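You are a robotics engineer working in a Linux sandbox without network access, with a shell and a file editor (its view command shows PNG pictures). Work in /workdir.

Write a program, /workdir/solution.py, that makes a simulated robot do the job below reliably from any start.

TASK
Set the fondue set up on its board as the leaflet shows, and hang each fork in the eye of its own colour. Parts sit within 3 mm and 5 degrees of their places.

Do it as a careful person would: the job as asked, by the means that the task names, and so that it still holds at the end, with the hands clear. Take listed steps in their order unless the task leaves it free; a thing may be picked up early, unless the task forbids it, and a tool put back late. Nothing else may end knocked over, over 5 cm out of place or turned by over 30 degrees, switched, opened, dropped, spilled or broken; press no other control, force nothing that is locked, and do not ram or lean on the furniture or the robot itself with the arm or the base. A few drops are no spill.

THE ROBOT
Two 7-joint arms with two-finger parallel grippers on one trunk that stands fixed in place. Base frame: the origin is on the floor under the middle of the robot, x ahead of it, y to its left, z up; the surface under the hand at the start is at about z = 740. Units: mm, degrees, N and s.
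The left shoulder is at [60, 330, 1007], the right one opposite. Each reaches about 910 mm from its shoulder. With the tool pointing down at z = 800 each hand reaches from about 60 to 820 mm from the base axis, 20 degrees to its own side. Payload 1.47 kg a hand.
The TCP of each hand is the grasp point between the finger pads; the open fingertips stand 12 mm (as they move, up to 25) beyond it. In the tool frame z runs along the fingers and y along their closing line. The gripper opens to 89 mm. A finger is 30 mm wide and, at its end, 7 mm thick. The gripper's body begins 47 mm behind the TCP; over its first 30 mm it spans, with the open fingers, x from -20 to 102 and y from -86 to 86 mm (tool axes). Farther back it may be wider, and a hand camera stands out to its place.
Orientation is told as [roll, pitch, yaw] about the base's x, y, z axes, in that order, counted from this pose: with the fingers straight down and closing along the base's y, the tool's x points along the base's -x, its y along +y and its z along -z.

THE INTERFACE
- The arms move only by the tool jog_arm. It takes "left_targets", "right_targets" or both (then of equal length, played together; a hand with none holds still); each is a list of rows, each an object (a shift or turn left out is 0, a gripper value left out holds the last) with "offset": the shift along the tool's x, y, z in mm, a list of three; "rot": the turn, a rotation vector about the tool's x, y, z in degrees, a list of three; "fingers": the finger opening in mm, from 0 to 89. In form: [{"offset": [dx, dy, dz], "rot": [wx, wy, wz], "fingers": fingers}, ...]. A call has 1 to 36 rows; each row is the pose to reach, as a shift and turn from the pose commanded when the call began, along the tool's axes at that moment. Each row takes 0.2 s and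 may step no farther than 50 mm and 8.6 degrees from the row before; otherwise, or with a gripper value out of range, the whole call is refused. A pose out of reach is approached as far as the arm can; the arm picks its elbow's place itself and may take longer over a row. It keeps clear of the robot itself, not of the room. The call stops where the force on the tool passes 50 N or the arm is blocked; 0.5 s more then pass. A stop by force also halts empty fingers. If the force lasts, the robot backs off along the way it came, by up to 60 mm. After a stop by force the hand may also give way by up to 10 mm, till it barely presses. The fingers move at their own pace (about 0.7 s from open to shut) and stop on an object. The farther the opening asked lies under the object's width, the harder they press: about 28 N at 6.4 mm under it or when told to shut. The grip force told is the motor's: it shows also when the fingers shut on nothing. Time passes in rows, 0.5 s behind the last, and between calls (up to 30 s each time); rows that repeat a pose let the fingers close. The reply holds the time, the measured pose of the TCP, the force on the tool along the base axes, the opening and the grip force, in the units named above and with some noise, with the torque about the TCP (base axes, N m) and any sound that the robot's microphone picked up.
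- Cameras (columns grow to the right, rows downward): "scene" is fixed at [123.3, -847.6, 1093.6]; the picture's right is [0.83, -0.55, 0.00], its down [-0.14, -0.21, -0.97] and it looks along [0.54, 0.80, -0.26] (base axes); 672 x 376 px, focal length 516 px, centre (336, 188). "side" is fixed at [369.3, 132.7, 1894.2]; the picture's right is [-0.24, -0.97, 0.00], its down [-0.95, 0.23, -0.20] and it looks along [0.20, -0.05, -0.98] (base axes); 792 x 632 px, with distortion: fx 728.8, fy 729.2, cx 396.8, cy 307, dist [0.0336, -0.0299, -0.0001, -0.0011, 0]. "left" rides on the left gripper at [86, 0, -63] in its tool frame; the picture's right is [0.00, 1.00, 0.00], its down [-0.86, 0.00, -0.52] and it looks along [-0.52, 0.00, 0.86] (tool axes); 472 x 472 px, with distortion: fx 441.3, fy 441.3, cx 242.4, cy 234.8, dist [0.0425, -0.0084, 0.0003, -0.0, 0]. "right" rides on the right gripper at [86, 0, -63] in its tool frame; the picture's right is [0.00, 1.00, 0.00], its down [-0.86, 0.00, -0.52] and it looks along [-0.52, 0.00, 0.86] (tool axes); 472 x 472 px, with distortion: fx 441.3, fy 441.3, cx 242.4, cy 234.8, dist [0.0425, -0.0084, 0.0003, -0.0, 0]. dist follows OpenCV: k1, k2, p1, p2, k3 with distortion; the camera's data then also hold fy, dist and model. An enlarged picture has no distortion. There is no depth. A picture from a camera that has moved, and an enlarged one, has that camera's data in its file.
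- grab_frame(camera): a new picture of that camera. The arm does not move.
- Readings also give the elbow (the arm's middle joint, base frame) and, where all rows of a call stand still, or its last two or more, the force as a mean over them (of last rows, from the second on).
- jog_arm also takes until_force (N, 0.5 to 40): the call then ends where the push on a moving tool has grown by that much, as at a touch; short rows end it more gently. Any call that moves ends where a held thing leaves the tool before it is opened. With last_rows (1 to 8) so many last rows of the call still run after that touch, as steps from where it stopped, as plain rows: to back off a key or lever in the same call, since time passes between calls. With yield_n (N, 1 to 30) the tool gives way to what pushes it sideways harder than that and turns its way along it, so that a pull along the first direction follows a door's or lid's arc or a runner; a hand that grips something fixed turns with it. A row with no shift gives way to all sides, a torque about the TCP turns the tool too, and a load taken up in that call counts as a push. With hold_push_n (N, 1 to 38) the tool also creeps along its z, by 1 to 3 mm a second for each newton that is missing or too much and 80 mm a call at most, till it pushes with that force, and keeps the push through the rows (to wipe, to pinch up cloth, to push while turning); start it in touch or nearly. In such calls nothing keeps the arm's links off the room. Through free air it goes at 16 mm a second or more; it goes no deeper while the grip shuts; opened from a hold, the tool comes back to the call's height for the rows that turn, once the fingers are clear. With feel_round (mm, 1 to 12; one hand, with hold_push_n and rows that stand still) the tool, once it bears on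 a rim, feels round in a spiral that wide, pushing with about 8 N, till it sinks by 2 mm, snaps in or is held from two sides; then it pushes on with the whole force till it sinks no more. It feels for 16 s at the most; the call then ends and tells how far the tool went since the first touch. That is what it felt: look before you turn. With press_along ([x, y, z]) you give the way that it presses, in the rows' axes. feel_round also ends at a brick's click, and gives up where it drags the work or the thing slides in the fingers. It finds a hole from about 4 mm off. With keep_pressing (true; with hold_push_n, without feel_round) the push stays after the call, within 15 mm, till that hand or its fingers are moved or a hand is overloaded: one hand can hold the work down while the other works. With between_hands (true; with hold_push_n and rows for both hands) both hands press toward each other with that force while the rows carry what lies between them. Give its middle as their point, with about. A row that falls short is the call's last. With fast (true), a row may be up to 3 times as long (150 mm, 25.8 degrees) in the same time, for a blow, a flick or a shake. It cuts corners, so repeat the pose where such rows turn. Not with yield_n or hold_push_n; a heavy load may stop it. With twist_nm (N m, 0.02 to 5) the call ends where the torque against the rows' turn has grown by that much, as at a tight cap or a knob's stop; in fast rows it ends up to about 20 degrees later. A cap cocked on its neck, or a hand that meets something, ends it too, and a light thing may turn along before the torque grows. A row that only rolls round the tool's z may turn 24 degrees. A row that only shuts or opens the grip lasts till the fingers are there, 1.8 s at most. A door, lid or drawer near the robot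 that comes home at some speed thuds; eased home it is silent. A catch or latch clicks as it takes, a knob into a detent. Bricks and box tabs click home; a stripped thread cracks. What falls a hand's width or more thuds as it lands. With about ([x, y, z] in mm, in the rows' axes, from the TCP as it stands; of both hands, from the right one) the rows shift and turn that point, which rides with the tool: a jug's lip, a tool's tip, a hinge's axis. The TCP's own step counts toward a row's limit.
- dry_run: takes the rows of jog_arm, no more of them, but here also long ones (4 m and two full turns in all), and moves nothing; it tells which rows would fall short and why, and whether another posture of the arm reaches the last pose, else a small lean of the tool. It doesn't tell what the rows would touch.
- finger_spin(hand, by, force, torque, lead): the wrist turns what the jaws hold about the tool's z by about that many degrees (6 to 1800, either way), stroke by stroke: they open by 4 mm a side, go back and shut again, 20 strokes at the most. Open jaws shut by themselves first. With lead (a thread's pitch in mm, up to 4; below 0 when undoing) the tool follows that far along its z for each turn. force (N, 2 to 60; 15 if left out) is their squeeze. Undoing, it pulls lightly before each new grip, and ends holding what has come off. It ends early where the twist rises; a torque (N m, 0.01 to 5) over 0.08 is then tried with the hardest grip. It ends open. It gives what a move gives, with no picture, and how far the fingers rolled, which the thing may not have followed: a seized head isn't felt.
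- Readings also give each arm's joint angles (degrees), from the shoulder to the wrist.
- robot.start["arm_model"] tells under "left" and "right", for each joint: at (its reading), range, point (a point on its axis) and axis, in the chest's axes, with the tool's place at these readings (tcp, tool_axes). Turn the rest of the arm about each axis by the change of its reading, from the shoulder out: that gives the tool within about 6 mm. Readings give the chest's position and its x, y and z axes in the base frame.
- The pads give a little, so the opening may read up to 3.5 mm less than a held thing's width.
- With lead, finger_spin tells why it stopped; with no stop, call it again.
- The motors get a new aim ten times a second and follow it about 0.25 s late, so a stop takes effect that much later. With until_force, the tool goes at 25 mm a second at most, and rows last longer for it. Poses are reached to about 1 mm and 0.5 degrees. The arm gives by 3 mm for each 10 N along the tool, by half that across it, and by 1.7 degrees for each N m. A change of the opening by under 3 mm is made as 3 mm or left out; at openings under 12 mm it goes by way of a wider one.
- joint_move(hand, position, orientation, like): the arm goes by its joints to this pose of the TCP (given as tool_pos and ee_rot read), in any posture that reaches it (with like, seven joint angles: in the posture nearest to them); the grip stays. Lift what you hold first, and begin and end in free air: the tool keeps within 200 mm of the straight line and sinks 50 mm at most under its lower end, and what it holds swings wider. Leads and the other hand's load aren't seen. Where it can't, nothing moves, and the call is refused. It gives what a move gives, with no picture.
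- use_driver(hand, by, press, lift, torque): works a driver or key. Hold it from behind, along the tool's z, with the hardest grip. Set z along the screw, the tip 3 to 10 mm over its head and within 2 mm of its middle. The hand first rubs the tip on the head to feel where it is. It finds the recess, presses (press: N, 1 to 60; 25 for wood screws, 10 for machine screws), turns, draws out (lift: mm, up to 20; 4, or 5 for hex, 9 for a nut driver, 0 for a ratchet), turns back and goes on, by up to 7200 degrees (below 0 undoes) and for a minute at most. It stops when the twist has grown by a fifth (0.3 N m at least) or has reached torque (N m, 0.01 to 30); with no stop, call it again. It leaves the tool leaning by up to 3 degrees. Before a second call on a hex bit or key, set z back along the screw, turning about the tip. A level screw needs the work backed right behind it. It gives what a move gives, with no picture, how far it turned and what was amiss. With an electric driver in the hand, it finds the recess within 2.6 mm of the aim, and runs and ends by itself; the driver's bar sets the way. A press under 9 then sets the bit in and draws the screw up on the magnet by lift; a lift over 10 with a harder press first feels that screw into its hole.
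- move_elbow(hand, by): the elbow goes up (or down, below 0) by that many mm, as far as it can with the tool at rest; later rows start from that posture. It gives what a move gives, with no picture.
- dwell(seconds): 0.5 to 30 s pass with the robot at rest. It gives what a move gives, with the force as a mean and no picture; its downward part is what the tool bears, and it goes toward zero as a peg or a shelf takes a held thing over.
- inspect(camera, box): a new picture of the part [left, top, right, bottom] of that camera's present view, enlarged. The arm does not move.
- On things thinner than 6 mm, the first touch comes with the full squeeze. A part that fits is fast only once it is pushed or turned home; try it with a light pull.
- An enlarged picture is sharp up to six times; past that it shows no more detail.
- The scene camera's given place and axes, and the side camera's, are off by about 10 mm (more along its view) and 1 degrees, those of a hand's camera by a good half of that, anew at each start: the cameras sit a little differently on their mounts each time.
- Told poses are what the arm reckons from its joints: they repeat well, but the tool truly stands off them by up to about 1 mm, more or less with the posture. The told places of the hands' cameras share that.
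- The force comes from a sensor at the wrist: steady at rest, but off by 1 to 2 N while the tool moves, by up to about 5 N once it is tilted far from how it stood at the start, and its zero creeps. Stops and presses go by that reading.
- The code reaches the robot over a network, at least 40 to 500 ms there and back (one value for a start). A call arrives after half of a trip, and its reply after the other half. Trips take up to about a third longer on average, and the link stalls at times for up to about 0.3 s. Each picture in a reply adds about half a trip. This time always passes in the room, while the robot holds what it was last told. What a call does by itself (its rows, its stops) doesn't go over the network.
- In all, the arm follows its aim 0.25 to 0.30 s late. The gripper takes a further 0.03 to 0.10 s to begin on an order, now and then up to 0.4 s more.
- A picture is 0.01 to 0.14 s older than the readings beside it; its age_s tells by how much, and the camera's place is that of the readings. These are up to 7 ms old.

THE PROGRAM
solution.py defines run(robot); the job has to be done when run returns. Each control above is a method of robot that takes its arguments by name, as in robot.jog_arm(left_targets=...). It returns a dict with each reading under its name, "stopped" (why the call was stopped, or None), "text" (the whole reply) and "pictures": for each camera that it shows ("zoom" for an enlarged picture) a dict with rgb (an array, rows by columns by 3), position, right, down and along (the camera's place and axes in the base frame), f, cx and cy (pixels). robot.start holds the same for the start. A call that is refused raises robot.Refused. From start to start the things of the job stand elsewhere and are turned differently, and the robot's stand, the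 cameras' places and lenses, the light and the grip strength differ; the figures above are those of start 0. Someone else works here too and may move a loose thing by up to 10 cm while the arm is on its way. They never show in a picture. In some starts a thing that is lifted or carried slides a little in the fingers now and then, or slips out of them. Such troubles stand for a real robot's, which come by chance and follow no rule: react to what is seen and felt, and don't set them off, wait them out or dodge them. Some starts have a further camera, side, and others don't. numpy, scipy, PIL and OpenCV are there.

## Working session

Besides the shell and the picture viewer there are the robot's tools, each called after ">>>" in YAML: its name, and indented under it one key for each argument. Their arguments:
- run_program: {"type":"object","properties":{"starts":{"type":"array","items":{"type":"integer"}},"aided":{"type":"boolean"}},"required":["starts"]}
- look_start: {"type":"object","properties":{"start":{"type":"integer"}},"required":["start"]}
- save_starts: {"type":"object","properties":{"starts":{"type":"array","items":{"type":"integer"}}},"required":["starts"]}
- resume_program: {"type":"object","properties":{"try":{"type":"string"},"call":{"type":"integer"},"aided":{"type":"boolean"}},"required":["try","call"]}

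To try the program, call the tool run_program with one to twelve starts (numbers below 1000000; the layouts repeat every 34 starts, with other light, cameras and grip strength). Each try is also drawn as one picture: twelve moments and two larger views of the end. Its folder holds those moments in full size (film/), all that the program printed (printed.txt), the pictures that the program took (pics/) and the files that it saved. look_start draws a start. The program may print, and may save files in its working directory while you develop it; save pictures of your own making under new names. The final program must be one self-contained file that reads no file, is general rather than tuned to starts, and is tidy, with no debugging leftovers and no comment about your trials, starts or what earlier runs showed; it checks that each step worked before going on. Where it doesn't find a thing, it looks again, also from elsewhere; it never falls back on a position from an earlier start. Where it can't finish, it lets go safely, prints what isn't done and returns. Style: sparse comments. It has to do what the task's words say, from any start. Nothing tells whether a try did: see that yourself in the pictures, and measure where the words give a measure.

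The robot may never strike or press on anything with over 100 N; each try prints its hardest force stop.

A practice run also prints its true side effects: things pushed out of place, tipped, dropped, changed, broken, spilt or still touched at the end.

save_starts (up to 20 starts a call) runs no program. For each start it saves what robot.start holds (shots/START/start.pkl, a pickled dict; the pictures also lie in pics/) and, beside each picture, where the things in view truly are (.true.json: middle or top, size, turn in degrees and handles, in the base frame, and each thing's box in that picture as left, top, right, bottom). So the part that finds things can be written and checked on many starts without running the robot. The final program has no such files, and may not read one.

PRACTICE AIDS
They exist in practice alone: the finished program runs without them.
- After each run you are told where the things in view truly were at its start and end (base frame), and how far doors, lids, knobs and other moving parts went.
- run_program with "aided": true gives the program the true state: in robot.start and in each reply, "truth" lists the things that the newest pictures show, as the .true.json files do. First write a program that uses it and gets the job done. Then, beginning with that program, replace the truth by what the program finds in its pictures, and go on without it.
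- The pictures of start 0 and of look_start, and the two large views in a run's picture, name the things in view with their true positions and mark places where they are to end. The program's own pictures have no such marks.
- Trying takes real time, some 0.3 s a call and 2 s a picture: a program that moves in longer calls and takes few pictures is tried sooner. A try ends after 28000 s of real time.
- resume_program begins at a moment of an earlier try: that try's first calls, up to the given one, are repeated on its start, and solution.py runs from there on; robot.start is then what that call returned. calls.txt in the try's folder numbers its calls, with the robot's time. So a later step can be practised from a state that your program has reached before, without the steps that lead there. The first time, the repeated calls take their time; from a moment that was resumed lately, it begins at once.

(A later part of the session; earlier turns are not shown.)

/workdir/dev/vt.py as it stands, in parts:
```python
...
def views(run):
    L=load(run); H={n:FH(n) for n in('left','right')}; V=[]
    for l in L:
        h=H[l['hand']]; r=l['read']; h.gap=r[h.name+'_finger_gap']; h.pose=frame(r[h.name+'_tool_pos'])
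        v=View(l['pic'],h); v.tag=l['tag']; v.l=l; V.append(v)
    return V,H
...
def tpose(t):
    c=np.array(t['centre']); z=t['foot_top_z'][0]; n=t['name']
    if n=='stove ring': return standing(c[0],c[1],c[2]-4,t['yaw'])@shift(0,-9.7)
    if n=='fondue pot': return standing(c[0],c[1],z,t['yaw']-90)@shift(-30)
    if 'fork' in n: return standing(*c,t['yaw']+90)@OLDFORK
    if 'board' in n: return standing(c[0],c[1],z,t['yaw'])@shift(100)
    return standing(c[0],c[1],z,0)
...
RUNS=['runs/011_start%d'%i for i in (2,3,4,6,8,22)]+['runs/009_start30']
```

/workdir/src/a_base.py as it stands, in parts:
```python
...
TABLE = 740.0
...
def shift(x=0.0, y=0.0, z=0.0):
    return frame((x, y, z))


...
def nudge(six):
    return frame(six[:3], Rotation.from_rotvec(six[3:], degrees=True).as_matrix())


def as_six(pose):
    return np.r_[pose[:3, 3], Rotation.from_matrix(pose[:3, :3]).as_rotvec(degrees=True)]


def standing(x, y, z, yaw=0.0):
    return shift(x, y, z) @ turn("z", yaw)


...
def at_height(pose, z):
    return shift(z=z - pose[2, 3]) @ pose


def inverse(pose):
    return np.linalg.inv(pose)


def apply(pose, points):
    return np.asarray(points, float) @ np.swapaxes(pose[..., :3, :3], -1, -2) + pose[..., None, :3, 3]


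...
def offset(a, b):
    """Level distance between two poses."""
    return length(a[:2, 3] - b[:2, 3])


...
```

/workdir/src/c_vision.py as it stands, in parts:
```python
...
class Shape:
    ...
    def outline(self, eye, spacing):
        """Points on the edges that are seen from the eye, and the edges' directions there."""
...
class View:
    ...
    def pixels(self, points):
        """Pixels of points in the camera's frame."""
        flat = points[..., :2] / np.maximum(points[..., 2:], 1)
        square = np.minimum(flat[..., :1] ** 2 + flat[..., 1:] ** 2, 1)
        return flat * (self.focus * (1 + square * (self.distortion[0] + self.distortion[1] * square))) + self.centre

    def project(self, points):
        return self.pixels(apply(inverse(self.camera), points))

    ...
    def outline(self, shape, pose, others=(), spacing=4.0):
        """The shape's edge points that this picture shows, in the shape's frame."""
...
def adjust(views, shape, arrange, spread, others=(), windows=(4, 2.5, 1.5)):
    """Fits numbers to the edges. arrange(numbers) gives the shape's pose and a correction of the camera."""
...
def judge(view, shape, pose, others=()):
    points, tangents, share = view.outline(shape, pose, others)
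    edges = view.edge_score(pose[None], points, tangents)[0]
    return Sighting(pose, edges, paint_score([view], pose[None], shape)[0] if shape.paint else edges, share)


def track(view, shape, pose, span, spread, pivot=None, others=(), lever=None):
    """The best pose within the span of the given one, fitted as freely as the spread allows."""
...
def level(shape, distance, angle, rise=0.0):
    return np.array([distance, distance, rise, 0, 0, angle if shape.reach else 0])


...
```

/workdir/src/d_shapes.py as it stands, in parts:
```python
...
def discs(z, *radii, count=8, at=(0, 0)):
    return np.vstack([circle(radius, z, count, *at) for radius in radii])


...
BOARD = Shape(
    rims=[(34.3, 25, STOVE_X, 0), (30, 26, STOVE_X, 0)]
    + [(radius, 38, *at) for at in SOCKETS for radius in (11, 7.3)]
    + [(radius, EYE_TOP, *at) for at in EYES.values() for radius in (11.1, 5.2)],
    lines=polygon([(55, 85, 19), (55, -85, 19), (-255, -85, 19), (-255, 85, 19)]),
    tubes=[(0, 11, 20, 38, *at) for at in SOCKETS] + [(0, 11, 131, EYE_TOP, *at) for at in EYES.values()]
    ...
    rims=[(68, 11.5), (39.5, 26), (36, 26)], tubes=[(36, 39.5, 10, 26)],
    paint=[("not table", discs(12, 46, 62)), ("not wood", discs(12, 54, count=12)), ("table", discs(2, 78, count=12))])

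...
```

View /workdir/dev/m.png

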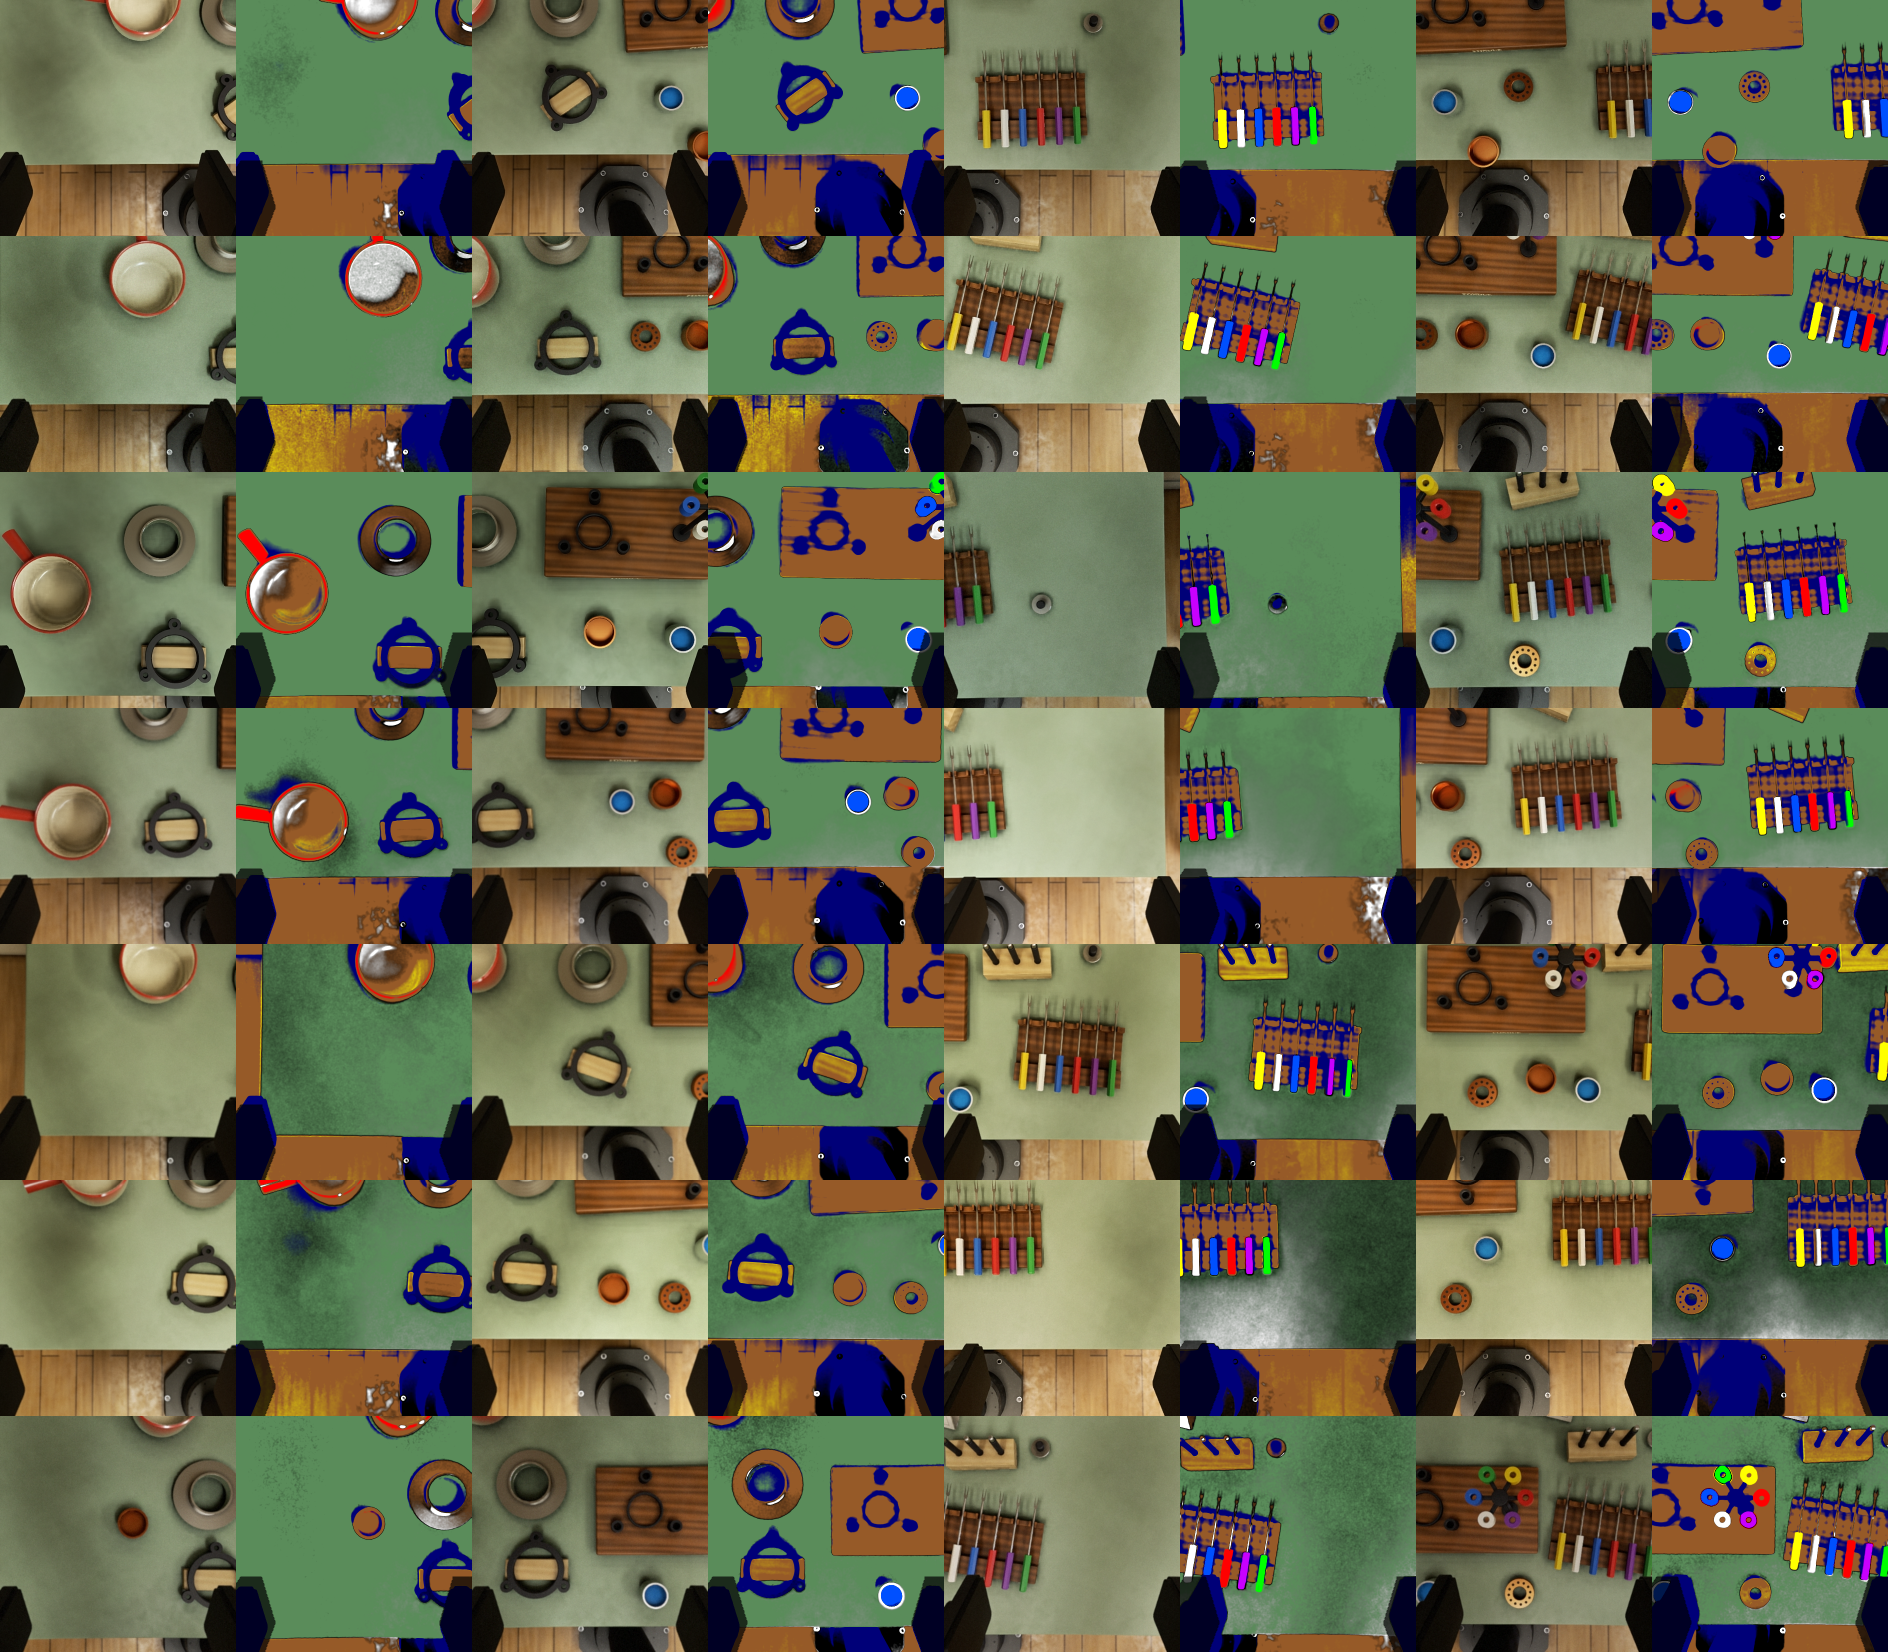

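```bash
cd /workdir; python - <<'E'
s=open('src/d_shapes.py').read()
s=s.replace('''("not wood", discs(12, 54, count=12)), ''','')
open('src/d_shapes.py','w').write(s)
s=open('src/c_vision.py').read()
s+='''
def white_balance(view):
    """Gains that give the table, which fills most of the view, its usual green."""
    middle = np.median(view.rgb[:280].reshape(-1, 3), 0)
    return np.float32(np.clip(np.array([0.86, 1, 0.72]) * middle[1] / middle, 0.8, 1.25))


def calibrate(views, shape, poses):
    """The correction of the camera's mount and the shape's pose that agree with all views; also the misfit."""
    spread = np.array([5, 5, 5, 0.7, 0.7, 0.7, 20, 20, 3])
    points = [view.outline(shape, pose, spacing=12)[0] for view, pose in zip(views, poses)]
    goals = [view.project(apply(pose, own)) for view, pose, own in zip(views, poses, points)]

    def arrange(numbers):
        return poses[0] @ standing(numbers[6], numbers[7], 0, numbers[8]), nudge(numbers[:6])

    def misses(numbers):
        pose, correction = arrange(numbers)
        return np.concatenate([view.pixels(apply(inverse(view.camera @ correction) @ pose, own)) - goal
                               for view, own, goal in zip(views, points, goals)]).ravel()

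    rough = least_squares(lambda x: np.r_[0.1 * misses(x), x / spread], np.zeros(9), diff_step=1e-3).x
    fine = adjust(views, shape, lambda x: arrange(rough + x), spread, windows=(4, 3, 2, 1.5, 1.5))
    return (*arrange(rough + fine), np.sqrt(np.mean(misses(rough) ** 2)))

'''
open('src/c_vision.py','w').write(s)
E
cat >> dev/vt.py <<'E'
def tr(v,name): return [tpose(t) for t in v.l['truth'] if t['name']==name]
def calib(V,H,verbose=False):
    for n,h in H.items():
        S=[v for v in V if v.hand is h and v.tag=='survey']; h.balance=white_balance(S[0])
        B=[v for v in V if v.hand is h and v.tag=='board']+[S[2],S[3]]; T=tr(B[0],'fondue board')[0]
        B=[v for v in B if tr(v,'fondue board') and offset(tr(v,'fondue board')[0],T)<2]
        ss=[track(v,BOARD,T,level(BOARD,14,3),level(BOARD,10,3,4)) for v in B]
        keep=[i for i,s in enumerate(ss) if s.share>.3 and s.edges>.35]
        if not keep: continue
        flat=ss[keep[0]].pose
        poses=[ss[i].pose for i in keep]
        pose,corr,mis=calibrate([B[i] for i in keep],BOARD,poses,at_height(flat,TABLE)); h.mount=corr
        if verbose: print(n,len(keep),'mount',as_six(corr),'mis %.2f'%mis,'err',as_six(inverse(T@shift(-100))@pose@shift(-100))[[0,1,5]],[(round(float(s.edges),2),round(float(s.share),2)) for s in ss],np.array([judge(B[i],BOARD,pose).edges for i in keep]))
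E
sed -i 's/def calibrate(views, shape, poses):/def calibrate(views, shape, poses, guess):/; s/return poses\[0\] @ standing(numbers/return guess @ standing(numbers/' src/c_vision.py
cat > dev/v2.py <<'E'
from vt import *
for r in RUNS:
    V,H=views(r); print(r); t=time.time(); calib(V,H,True); print('%.1fs'%(time.time()-t))
E
python dev/v2.py
```

```text
runs/011_start2
left 3 mount [ 4.79  6.91 -9.25  0.04  0.11  0.1 ] mis 0.69 err [0.42 1.3  0.4 ] [(0.57, 0.94), (0.67, 0.89), (0.79, 0.5), (0.73, 0.26)] [0.77 0.69 0.8 ]
right 5 mount [-0.47  1.17 -0.31  0.12  0.38 -0.24] mis 0.33 err [0.5  0.53 0.45] [(0.82, 0.96), (0.82, 0.98), (0.75, 0.95), (0.82, 0.88), (0.73, 0.3)] [0.83 0.82 0.77 0.82 0.72]
1.8s
runs/011_start3
left 4 mount [ 1.78  1.33 -6.57  0.2  -0.51  0.15] mis 0.51 err [-0.13  1.6  -0.27] [(0.63, 0.96), (0.66, 0.88), (0.81, 0.45), (0.76, 0.31)] [0.7  0.71 0.82 0.77]
right 4 mount [ 3.93  0.79 -5.15 -0.35  0.52 -0.21] mis 0.48 err [ 0.   -0.12  0.04] [(0.86, 0.98), (0.83, 0.98), (0.83, 0.82), (0.78, 0.3)] [0.88 0.85 0.84 0.77]
1.5s
runs/011_start4
left 6 mount [ 0.55  1.05  7.37  0.39  0.12 -0.1 ] mis 1.11 err [ 0.79 -1.07  0.12] [(0.68, 0.92), (0.67, 0.93), (0.57, 0.88), (0.63, 0.9), (0.82, 0.52), (0.68, 0.73)] [0.8  0.86 0.67 0.85 0.82 0.75]
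right 3 mount [ 6.75 -0.13  8.53  0.34 -0.25 -0.27] mis 0.90 err [0.41 0.25 0.45] [(0.72, 0.93), (0.57, 0.98), (0.72, 0.96), (0.84, 0.08), (0.74, 0.28)] [0.8  0.78 0.75]
2.1s
runs/011_start6
left 6 mount [-1.66 -0.12 -7.73  0.12  0.3   0.24] mis 1.08 err [-0.61  1.01 -0.  ] [(0.62, 0.95), (0.68, 0.97), (0.59, 0.87), (0.8, 0.94), (0.76, 0.79), (0.69, 0.38)] [0.78 0.87 0.61 0.81 0.77 0.73]
right 3 mount [  1.17  -2.51 -11.81   0.02  -0.63   0.07] mis 2.40 err [-0.41  0.15  0.19] [(0.58, 0.97), (0.49, 0.97), (0.74, 0.37), (0.91, 0.07)] [0.86 0.81 0.82]
1.9s
runs/011_start8
left 2 mount [-2.55  7.92 -1.24  0.26 -0.51  0.27] mis 0.14 err [ 0.55  0.42 -0.46] [(0.82, 0.91), (0.68, 0.9), (0.75, 0.25), (0.72, 0.26)] [0.82 0.68]
right 6 mount [-1.08 -2.56 -8.98  0.12  0.16 -0.41] mis 1.32 err [-0.08 -0.02  0.14] [(0.63, 0.97), (0.61, 0.98), (0.68, 0.97), (0.68, 0.92), (0.79, 0.88), (0.71, 0.82)] [0.85 0.84 0.78 0.88 0.86 0.81]
1.9s
runs/011_start22
left 4 mount [ 0.83  5.    7.21  0.34 -0.04  0.1 ] mis 1.36 err [ 0.32  0.08 -0.51] [(0.56, 0.98), (0.61, 0.96), (0.61, 0.96), (0.84, 0.86), (0.71, 0.14)] [0.82 0.77 0.8  0.84]
right 2 mount [-0.52  1.73 -6.83  0.52 -0.18 -0.17] mis 0.09 err [-2.06 -1.32 -0.17] [(0.54, 0.92), (0.82, 0.52), (0.8, 0.14)] [0.74 0.85]
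1.4s
runs/009_start30
left 6 mount [ 1.35 -0.97 -2.25 -0.02  0.21 -0.04] mis 0.35 err [-0.22  0.15  0.31] [(0.81, 1.0), (0.79, 0.89), (0.79, 0.94), (0.66, 0.83), (0.8, 0.88), (0.81, 0.11), (0.76, 0.54)] [0.82 0.79 0.79 0.66 0.8  0.76]
right 6 mount [-4.59  2.93 -8.94  0.08  0.06 -0.66] mis 1.73 err [-0.39 -0.01  0.28] [(0.77, 1.0), (0.54, 0.95), (0.61, 0.96), (0.66, 0.83), (0.46, 0.86), (0.87, 0.05), (0.76, 0.75)] [0.83 0.77 0.77 0.67 0.79 0.78]
2.6s
```

```bash
cd /workdir && ls -la . src dev runs && cat src/a_base.py src/b_arm.py
```

```text
.:
total 64
drwxr-xr-x  8 agent agent  4096 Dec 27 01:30 .
drwxr-xr-x 22 root  root   4096 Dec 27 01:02 ..
drwxr-xr-x  2 agent agent  4096 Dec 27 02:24 dev
drwxr-xr-x  2 agent agent  4096 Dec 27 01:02 pics
drwxr-xr-x 16 agent agent  4096 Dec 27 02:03 runs
drwxr-xr-x 36 agent agent  4096 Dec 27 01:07 shots
-rw-r--r--  1 agent agent 32524 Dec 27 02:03 solution.py
drwxr-xr-x  2 agent agent  4096 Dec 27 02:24 src
drwxr-xr-x  3 agent agent  4096 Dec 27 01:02 start0

dev:
total 4748
drwxr-xr-x 2 agent agent    4096 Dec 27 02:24 .
drwxr-xr-x 8 agent agent    4096 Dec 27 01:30 ..
-rw-r--r-- 1 agent agent     833 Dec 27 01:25 g0.py
-rw-r--r-- 1 agent agent     384 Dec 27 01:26 g1.npy
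-rw-r--r-- 1 agent agent    2676 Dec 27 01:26 g1.py
-rw-r--r-- 1 agent agent    1979 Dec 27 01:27 g2.py
-rw-r--r-- 1 agent agent    1357 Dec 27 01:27 g3.py
-rw-r--r-- 1 agent agent    1226 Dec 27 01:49 hook.py
-rw-r--r-- 1 agent agent    1756 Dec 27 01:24 kin0.py
-rw-r--r-- 1 agent agent    3193 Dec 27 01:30 kin1.py
-rw-r--r-- 1 agent agent    1268 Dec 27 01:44 leaf.py
-rw-r--r-- 1 agent agent    1419 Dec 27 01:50 lg.py
-rw-r--r-- 1 agent agent 3980117 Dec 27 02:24 m.png
-rw-r--r-- 1 agent agent  761806 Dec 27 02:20 m1.png
-rw-r--r-- 1 agent agent     644 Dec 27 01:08 mont.py
-rw-r--r-- 1 agent agent     783 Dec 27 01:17 showlog.py
-rw-r--r-- 1 agent agent     953 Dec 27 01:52 t6.py
-rw-r--r-- 1 agent agent    3522 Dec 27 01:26 v0.py
-rw-r--r-- 1 agent agent     589 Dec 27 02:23 v1.py
-rw-r--r-- 1 agent agent     123 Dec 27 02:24 v2.py
-rw-r--r-- 1 agent agent    2973 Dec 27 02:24 vt.py
-rw-r--r-- 1 agent agent    1626 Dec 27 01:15 x1.py
-rw-r--r-- 1 agent agent    2331 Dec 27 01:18 x2.py
-rw-r--r-- 1 agent agent    2792 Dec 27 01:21 x3.py
-rw-r--r-- 1 agent agent    5344 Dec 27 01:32 x4.py
-rw-r--r-- 1 agent agent    1736 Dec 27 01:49 x5.py
-rw-r--r-- 1 agent agent   11720 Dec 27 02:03 x6.py
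-rw-r--r-- 1 agent agent    2512 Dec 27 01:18 xbase.py

runs:
total 64
drwxr-xr-x 16 agent agent 4096 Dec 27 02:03 .
drwxr-xr-x  8 agent agent 4096 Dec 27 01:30 ..
drwxr-xr-x  3 agent agent 4096 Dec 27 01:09 003_start30
drwxr-xr-x  4 agent agent 4096 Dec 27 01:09 004_start1
drwxr-xr-x  4 agent agent 4096 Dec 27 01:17 005_start1
drwxr-xr-x  4 agent agent 4096 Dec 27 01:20 006_start1
drwxr-xr-x  4 agent agent 4096 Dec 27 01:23 007_start1
drwxr-xr-x  4 agent agent 4096 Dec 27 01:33 008_start5
drwxr-xr-x  4 agent agent 4096 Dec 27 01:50 009_start30
drwxr-xr-x  4 agent agent 4096 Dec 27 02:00 010_start1
drwxr-xr-x  4 agent agent 4096 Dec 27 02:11 011_start2
drwxr-xr-x  4 agent agent 4096 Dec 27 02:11 011_start22
drwxr-xr-x  4 agent agent 4096 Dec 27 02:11 011_start3
drwxr-xr-x  4 agent agent 4096 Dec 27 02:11 011_start4
drwxr-xr-x  4 agent agent 4096 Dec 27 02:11 011_start6
drwxr-xr-x  4 agent agent 4096 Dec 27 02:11 011_start8

src:
total 60
drwxr-xr-x 2 agent agent  4096 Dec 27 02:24 .
drwxr-xr-x 8 agent agent  4096 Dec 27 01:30 ..
-rw-r--r-- 1 agent agent  2962 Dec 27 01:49 a_base.py
-rw-r--r-- 1 agent agent 16662 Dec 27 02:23 b_arm.py
-rw-r--r-- 1 agent agent 18315 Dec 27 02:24 c_vision.py
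-rw-r--r-- 1 agent agent  4561 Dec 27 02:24 d_shapes.py
"""Sets up the fondue set on its board and hangs each fork in the eye of its colour.

Lengths are in mm and angles in degrees. Poses are 4 x 4 matrices in the base frame.
"""
import itertools
from dataclasses import dataclass, field
from functools import cached_property

import cv2
import numpy as np
from scipy import ndimage
from scipy.optimize import least_squares
from scipy.spatial.transform import Rotation

TABLE = 740.0


class Setback(Exception):
    """A step did not work; it may be tried again."""


# ---------------------------------------------------------------- poses

def frame(position=(0, 0, 0), rotation=None):
    pose = np.eye(4)
    pose[:3, 3] = position
    if rotation is not None:
        pose[:3, :3] = rotation
    return pose


def shift(x=0.0, y=0.0, z=0.0):
    return frame((x, y, z))


def turn(axis, angle):
    c, s = np.cos(np.radians(angle)), np.sin(np.radians(angle))
    i, j = {"x": (1, 2), "y": (2, 0), "z": (0, 1)}[axis]
    pose = np.eye(4)
    pose[i, i], pose[i, j], pose[j, i], pose[j, j] = c, -s, s, c
    return pose


def nudge(six):
    return frame(six[:3], Rotation.from_rotvec(six[3:], degrees=True).as_matrix())


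def as_six(pose):
    return np.r_[pose[:3, 3], Rotation.from_matrix(pose[:3, :3]).as_rotvec(degrees=True)]


def standing(x, y, z, yaw=0.0):
    return shift(x, y, z) @ turn("z", yaw)


def pointing(bearing, tilt):
    """Fingers down, then tilted towards the bearing; the camera is on that side."""
    return turn("z", bearing) @ turn("y", -tilt) @ turn("x", 180)


def at_height(pose, z):
    return shift(z=z - pose[2, 3]) @ pose


def inverse(pose):
    return np.linalg.inv(pose)


def apply(pose, points):
    return np.asarray(points, float) @ np.swapaxes(pose[..., :3, :3], -1, -2) + pose[..., None, :3, 3]


def yaw_of(pose):
    return np.degrees(np.arctan2(pose[1, 0], pose[0, 0]))


def lean_of(pose):
    return np.degrees(np.arccos(np.clip(pose[2, 2], -1, 1)))


def wrap(angle, period=360.0):
    return (angle + period / 2) % period - period / 2


def length(vectors):
    return np.linalg.norm(vectors, axis=-1)


def unit(vectors):
    return vectors / (length(vectors)[..., None] + 1e-9)


def apart(a, b):
    six = as_six(inverse(a) @ b)
    return length(six[:3]), length(six[3:])


def offset(a, b):
    """Level distance between two poses."""
    return length(a[:2, 3] - b[:2, 3])


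def between(a, b, shares):
    """Poses on the straight way from a to b; both may be stacks of poses."""
    shares = np.asarray(shares, float)[:, None]
    spin = Rotation.from_matrix(np.swapaxes(a[..., :3, :3], -1, -2) @ b[..., :3, :3]).as_rotvec()
    spins = spin[..., None, :] * shares
    poses = np.zeros(spins.shape[:-1] + (4, 4))
    turns = Rotation.from_rotvec(spins.reshape(-1, 3)).as_matrix().reshape(spins.shape + (3,))
    poses[..., :3, :3] = a[..., None, :3, :3] @ turns
    poses[..., 3] = a[..., None, :, 3] + (b - a)[..., None, :, 3] * shares
    return poses


# ---------------------------------------------------------------- arms

FINGERS_DOWN = np.diag([-1.0, 1.0, -1.0])
AMPLE = 30.0  # a margin beyond this earns a plan nothing more
FINGER_BALLS = 12


def fingertip(opening):
    """How far the fingertips stand beyond the TCP."""
    return np.interp(opening, (0, 12, 30, 47, 60, 75, 89), (24.1, 24.8, 24.4, 23.1, 20.8, 17.1, 12.4))


def tool_balls(opening):
    """Balls (x, y, z, radius) that cover the gripper; the fingers' come first."""
    tip, half = fingertip(opening), opening / 2
    finger = ((11.5, 3.5, 4, 4), (8, 7, 21, 8), (6, 11, 42, 11))
    balls = [(i * x, j * (half + y), tip - z, r) for x, y, z, r in finger for i in (1, -1) for j in (1, -1)]
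    balls += [(0, j * (30 + 0.42 * opening), -62, 21) for j in (1, -1)]
    balls += [(0, 0, -68, 22), (0, 28, -105, 38), (0, -28, -105, 38), (-42, 0, -100, 30),
              (88, 0, -66, 22), (56, 0, -98, 16), (0, 0, -165, 48), (0, 0, -240, 52)]
    return np.array(balls)


def prism(pose, top, radius=0.0, half=(0.0, 0.0), lean=0.0):
    """An obstacle that rises from the table: a rounded rectangle, which may lean along its x."""
    return np.array([pose[0, 3], pose[1, 3], np.radians(yaw_of(pose)), *half, radius, top, lean])


def room_gaps(centres, radii, obstacles):
    x, y, z = np.moveaxis(centres.astype(np.float32), -1, 0)
    gaps = np.full(x.shape, 500, np.float32)
    for cx, cy, yaw, half_x, half_y, radius, top, lean in np.float32(obstacles):
        c, s, dx, dy = np.cos(yaw), np.sin(yaw), x - cx, y - cy
        u = np.abs(c * dx + s * dy - lean * (np.minimum(z, top) - TABLE)) - half_x
        v = np.abs(c * dy - s * dx) - half_y
        side = np.hypot(np.maximum(u, 0), np.maximum(v, 0)) - radius
        gaps = np.minimum(gaps, np.hypot(np.maximum(side, 0), np.maximum(z - top, 0)))
    return gaps - radii


def tool_gap(poses, opening, obstacles):
    """Clearance of the gripper. The fingers are meant to come near things, and so count less."""
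    balls = tool_balls(opening)
    centres = apply(poses, balls[:, :3])
    gaps = room_gaps(centres, balls[:, 3], obstacles)
    body = np.minimum(gaps, centres[..., 2] - balls[:, 3] - TABLE)[..., FINGER_BALLS:]
    return np.minimum(4 * gaps[..., :FINGER_BALLS].min(-1), 1.5 * body.min(-1))


def segment_gaps(points, a, b):
    along = np.clip(((points - a) * (b - a)).sum(-1) / ((b - a) ** 2).sum(-1), 0, 1)
    return length(points - a - along[..., None] * (b - a))


class Chain:
    """The joints of one arm; every method takes a batch of postures (radians)."""

    def __init__(self, model, chest):
        self.zero = np.radians(model["at"])
        self.low, self.high = np.radians(model["range"]).T
        self.points = apply(chest, model["point"])
        self.axes = unit(np.array(model["axis"]) @ chest[:3, :3].T)
        self.tool = chest @ frame(model["tcp"], Rotation.from_matrix(np.transpose(model["tool_axes"])).as_matrix())
        self.skews = [np.cross(np.eye(3), axis) for axis in self.axes]

    def forward(self, q):
        spin, move = np.tile(np.eye(3), (len(q), 1, 1)), np.zeros((len(q), 3))
        axes, joints = np.zeros((2, len(q), 7, 3))
        for i, skew in enumerate(self.skews):
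            axes[:, i], joints[:, i] = spin @ self.axes[i], spin @ self.points[i] + move
            angle = (q[:, i] - self.zero[i])[:, None, None]
            spin = spin @ (np.eye(3) + np.sin(angle) * skew + (1 - np.cos(angle)) * (skew @ skew))
            move = joints[:, i] - spin @ self.points[i]
        poses = np.tile(np.eye(4), (len(q), 1, 1))
        poses[:, :3, :3], poses[:, :3, 3] = spin @ self.tool[:3, :3], spin @ self.tool[:3, 3] + move
        jacobians = np.concatenate([np.cross(axes, poses[:, None, :3, 3] - joints) / 1000, axes], 2)
        return poses, np.swapaxes(jacobians, 1, 2), joints

    def solve(self, q, goals, steps):
        """Least joint motion towards the goals, which is also how the arm follows rows."""
        for _ in range(steps):
            poses, jac, _ = self.forward(q)
            spins = goals[..., :3, :3] @ np.swapaxes(poses[:, :3, :3], 1, 2)
            error = np.c_[(goals[..., :3, 3] - poses[:, :3, 3]) / 1000, Rotation.from_matrix(spins).as_rotvec()]
            back = np.swapaxes(jac, 1, 2)
            step = (back @ np.linalg.solve(jac @ back + 1e-5 * np.eye(6), error[..., None]))[..., 0]
            q = np.clip(q + step / np.maximum(1, np.abs(step).max(1, keepdims=True) / 0.5), self.low, self.high)
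        return q, length(error) < 2e-3

    def limb_balls(self, joints):
        elbow, wrist = joints[:, 3:4], joints[:, 4:5]
        shares = np.array([0, 0.3, 0.55, 0.8, 1])[:, None]
        return elbow + (wrist - elbow) * shares, np.array([62, 70, 60, 45, 50.0])

    def own_gap(self, poses, joints, balls):
        """Clearance of the wrist, the gripper and its load from the rest of this arm."""
        limbs, radii = self.limb_balls(joints)
        centres = np.concatenate([apply(poses, balls[:, :3]), limbs[:, 3:]], 1)
        radii = np.r_[balls[:, 3], radii[3:]]
        shoulder = joints[:, :1]
        foot = segment_gaps(centres, shoulder - (0, 0, 300), shoulder) - radii - 68
        upper = segment_gaps(centres, shoulder, joints[:, 2:3]) - radii - 55
        fore = segment_gaps(centres, joints[:, 3:4], joints[:, 4:5]) - radii - 42
        fore = fore[:, :-2][:, balls[:, 2] > -150]
        return np.minimum(np.minimum(foot, upper).min(1), fore.min(1))

    def margin(self, q, opening, obstacles):
        poses, jac, joints = self.forward(q)
        limits = np.degrees(np.minimum(q - self.low, self.high - q).min(1))
        ease = np.sqrt(np.abs(np.linalg.eigvalsh(jac @ np.swapaxes(jac, 1, 2))[:, 0]))
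        limbs, radii = self.limb_balls(joints)
        room = room_gaps(limbs, radii, obstacles).min(1)
        above = (limbs[..., 2] - radii).min(1) - TABLE - 80
        own = self.own_gap(poses, joints, tool_balls(opening))
        return np.min([2.5 * limits, 450 * ease, room - 10, above, own], 0)


@dataclass
class Plan:
    hand: "Hand"
    choice: object
    posture: np.ndarray
    margin: float
    score: float


class Hand:
    """One arm with its gripper and camera."""

    def __init__(self, robot, readings, name):
        self.robot, self.readings, self.name = robot, readings, name
        self.side = 1 if name == "left" else -1
        chest = frame(readings["chest position"], np.transpose(readings["chest axes"]))
        self.chain = Chain(readings["arm_model"][name], chest)
        self.shoulder = self.chain.points[0]
        self.aim = self.pose
        self.opening = self.gap
        self.mount = np.eye(4)
        self.balance = np.ones(3, np.float32)
        self.other = None

    @property
    def pose(self):
        spin = Rotation.from_euler("xyz", self.readings[f"{self.name}_ee_rot"], degrees=True).as_matrix()
        return frame(self.readings[f"{self.name}_tool_pos"], spin @ FINGERS_DOWN)

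    @property
    def posture(self):
        return np.radians(self.readings[f"{self.name}_joint angles"])

    @property
    def gap(self):
        return self.readings[f"{self.name}_finger_gap"]

    @property
    def force(self):
        return np.array(self.readings[f"{self.name}_contact_force"])

    def bearing(self, pose):
        return np.degrees(np.arctan2(pose[1, 3] - self.shoulder[1], pose[0, 3] - self.shoulder[0]))

    def call(self, control, **arguments):
        try:
            reply = getattr(self.robot, control)(**arguments)
        except self.robot.Refused as refusal:
            raise Setback(f"{control} was refused: {refusal}") from None
        self.readings.update({key: value for key, value in reply.items() if key.startswith(("left_", "right_"))})
        return reply

    def follow(self, poses, **options):
        """Runs through the poses; gives why it stopped, or None."""
        for first in range(0, len(poses), 22 if not options else 36):
            batch = poses[first:first + (22 if not options else 36)]
            sixes = [as_six(inverse(self.aim) @ pose) for pose in batch]
            rows = [{"offset": six[:3].tolist(), "rot": six[3:].tolist()} for six in sixes]
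            stopped = self.call("jog_arm", **{f"{self.name}_targets": rows}, **options)["stopped"]
            self.aim = batch[-1]
            if stopped:
                self.aim = self.pose
                return stopped
        return None

    def move(self, *goals, pace=40.0):
        """Straight moves through free air."""
        poses = [self.aim]
        for goal in goals:
            distance, angle = apart(poses[-1], goal)
            count = int(1.3 * max(distance / pace, angle / min(8, pace / 4))) + 1
            shares = np.arange(1, count + 1) / count
            poses += list(between(poses[-1], goal, shares - 0.045 * np.sin(2 * np.pi * shares)))
        stopped = self.follow(poses[1:] + [poses[-1]] * 2)
        distance, angle = apart(self.pose, goals[-1])
        if stopped or distance > 6 or angle > 3:
            self.aim = self.pose
            raise Setback(stopped or f"the {self.name} hand fell short by {distance:.0f} mm and {angle:.0f} degrees")
        self.aim = between(self.aim, self.pose, [0.3])[0]

    def feel(self, goal, force, pace=2.0):
        """A slow straight move that ends at a touch; tells whether it touched."""
        distance, angle = apart(self.aim, goal)
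        count = int(max(distance / pace, angle / 2)) + 1
        poses = list(between(self.aim, goal, np.arange(1, count + 1) / count))
        return self.follow(poses + [goal] * 2, until_force=force) is not None

    def fingers(self, opening):
        self.opening = float(np.clip(opening, 0, 89))
        self.call("jog_arm", **{f"{self.name}_targets": [{"fingers": self.opening}]})

    def seeds(self, goals):
        """Postures from which to search for each goal: the elbow swung both ways, the wrist both ways."""
        bearings = np.arctan2(goals[:, 1, 3] - self.shoulder[1], goals[:, 0, 3] - self.shoulder[0])
        rolls = bearings - np.arctan2(goals[:, 1, 0], goals[:, 0, 0])
        shapes = [(-0.9 * swing, -0.2, swing, 1.9, flip, 1.1 if flip == 0 else -0.8, flip)
                  for swing in (0, 0.6, -0.6, 1.3, -1.3) for flip in (0, 2.6, -2.6)]
        q = np.tile(shapes, (len(goals), 1, 1))
        q[..., 0] += bearings[:, None]
        q[..., 6] = wrap(q[..., 6] + rolls[:, None], 2 * np.pi)
        return np.concatenate([np.clip(q, self.chain.low, self.chain.high),
                               np.tile(self.posture, (len(goals), 1, 1))], 1)

    def rate(self, paths, opening, obstacles):
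        """For each path of poses: the best posture to begin with, and the least margin along it."""
        seeds = self.seeds(paths[:, 0])
        owner = np.repeat(np.arange(len(paths)), seeds.shape[1])
        first, reached = self.chain.solve(seeds.reshape(-1, 7), paths[owner, 0], 16)
        q, margins = first.copy(), np.where(reached, AMPLE, -1.0)
        for step in range(paths.shape[1]):
            live = margins > 0
            if not live.any():
                break
            q[live], reached = self.chain.solve(q[live], paths[owner[live], step], 4)
            margins[live] = np.minimum(margins[live], np.where(reached, self.chain.margin(q[live], opening, obstacles), -1))
        detour = length(first - self.posture) + 2 * np.abs(first[:, 2]) + np.abs(first[:, 4])
        best = (margins - 0.8 * detour).reshape(len(paths), -1).argmax(1) + np.arange(len(paths)) * seeds.shape[1]
        return first[best], margins[best], 0.8 * detour[best]

    def way_gap(self, q, load, obstacles):
        poses, _, joints = self.chain.forward(q)
        balls = np.vstack([tool_balls(max(self.opening, self.gap)), load])
        limbs, radii = self.chain.limb_balls(joints)
        centres, radii = np.concatenate([apply(poses, balls[:, :3]), limbs], 1), np.r_[balls[:, 3], radii]
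        room = np.minimum(room_gaps(centres, radii, obstacles), centres[..., 2] - radii - TABLE - 60)
        headroom = np.maximum(1330 - centres[..., 2], 620 - centres[..., 0]) + 60 - radii
        other = (length(centres[:, :, None] - self.other.balls()[:, :3]) - self.other.balls()[:, 3]).min(2) - radii
        return np.minimum(np.min([room, headroom, other], 0).min(1), self.chain.own_gap(poses, joints, balls) + 20)

    def balls(self):
        poses, _, joints = self.chain.forward(self.posture[None])
        tool, (limbs, radii) = tool_balls(89)[FINGER_BALLS - 4:], self.chain.limb_balls(joints)
        return np.vstack([np.c_[apply(poses[0], tool[:, :3]), tool[:, 3]], np.c_[limbs[0], radii],
                          np.r_[self.shoulder, 80], np.r_[joints[0, :3:2].mean(0), 70]])

    def travel(self, goal, obstacles, load=np.zeros((0, 4))):
        """Goes to a posture by the joints, round the obstacles."""
        start, shares = self.posture, np.linspace(0, 1, 13)[:, None]
        wanted = min(40, self.way_gap(np.array([start, goal]), load, obstacles).min() - 4)
        random = np.random.default_rng(0)
        routes = []
        for spread in (0, 0.25, 0.5, 0.8):
            vias = (start + goal) / 2 + spread * random.normal(size=(90 if spread else 1, 7))
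            vias = np.clip(vias, self.chain.low + 0.1, self.chain.high - 0.1)[:, None]
            ways = np.concatenate([start + (vias - start) * shares, vias + (goal - vias) * shares[1:]], 1)
            gaps = self.way_gap(ways.reshape(-1, 7), load, obstacles).reshape(len(ways), -1).min(1)
            lengths = length(np.diff(ways, axis=1)).sum(1)
            routes += [(min(gap, wanted), -far, way) for gap, far, way in zip(gaps, lengths, ways)]
            gap, _, way = max(routes, key=lambda route: route[:2])
            if gap >= wanted:
                break
        if gap < min(15, wanted):
            raise Setback(f"the {self.name} arm has no free way")
        self.hop(way)

    def hop(self, way):
        poses = self.chain.forward(way)[0]
        line = np.linspace(0, 1, len(way))[:, None]
        straight = np.abs(way - way[0] - (way[-1] - way[0]) * line).max() < 0.03
        bulge = segment_gaps(poses[:, :3, 3], poses[0, :3, 3], poses[-1, :3, 3] + 0.01).max()
        sag = min(poses[0, 2, 3], poses[-1, 2, 3]) - poses[:, 2, 3].min()
        if len(way) < 3 or (straight and bulge < 90 and sag < 25):
            angles = Rotation.from_matrix(poses[-1, :3, :3] @ FINGERS_DOWN).as_euler("xyz", degrees=True)
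            try:
                stopped = self.call("joint_move", hand=self.name, position=poses[-1, :3, 3].tolist(),
                                    orientation=angles.tolist(), like=np.degrees(way[-1]).tolist())["stopped"]
            except Setback:
                if len(way) < 3:
                    raise
            else:
                self.aim = self.pose if stopped else poses[-1]
                if stopped:
                    raise Setback(stopped)
                return
        self.hop(way[:len(way) // 2 + 1])
        self.hop(way[len(way) // 2:])


def worth(margin):
    return np.minimum(margin, AMPLE) - 2 * np.maximum(0, 10 - margin)


def choose(options, steps, opening, obstacles):
    """The best plan among options (cost, hand, choice, key poses); None if none will do."""
    best = None
    for hand in dict.fromkeys(option[1] for option in options):
        own = [option for option in options if option[1] is hand]
        keys = np.array([option[3] for option in own])
        stretch = length(apply(keys, [(0, 0, -247)])[..., 0, :] - hand.shoulder).max(1)
        near = np.flatnonzero(stretch < 712)
        if not len(near):
            continue
        keys = keys[near]
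        legs = [between(keys[:, i], keys[:, i + 1], np.arange(1, n + 1) / n) for i, n in enumerate(steps)]
        paths = np.concatenate([keys[:, :1]] + legs, 1)
        gaps = tool_gap(paths, opening, obstacles).min(1)
        costs = np.array([own[i][0] for i in near])
        hopes = worth(gaps) + worth((716 - stretch[near]) * 1.2) - costs
        order = [i for i in np.argsort(-hopes, kind="stable") if gaps[i] > 2]
        for first in range(0, min(len(order), 320), 40):
            batch = order[first:first + 40]
            if best and best.score + 6 >= hopes[batch[0]]:
                break
            postures, margins, detours = hand.rate(paths[batch], opening, obstacles)
            for i, posture, margin, detour in zip(batch, postures, margins, detours):
                score = worth(gaps[i]) + worth(margin) - costs[i] - detour
                if margin > 2 and (best is None or score > best.score):
                    best = Plan(hand, own[near[i]][2], posture, min(margin, gaps[i]), score)
    return best
```

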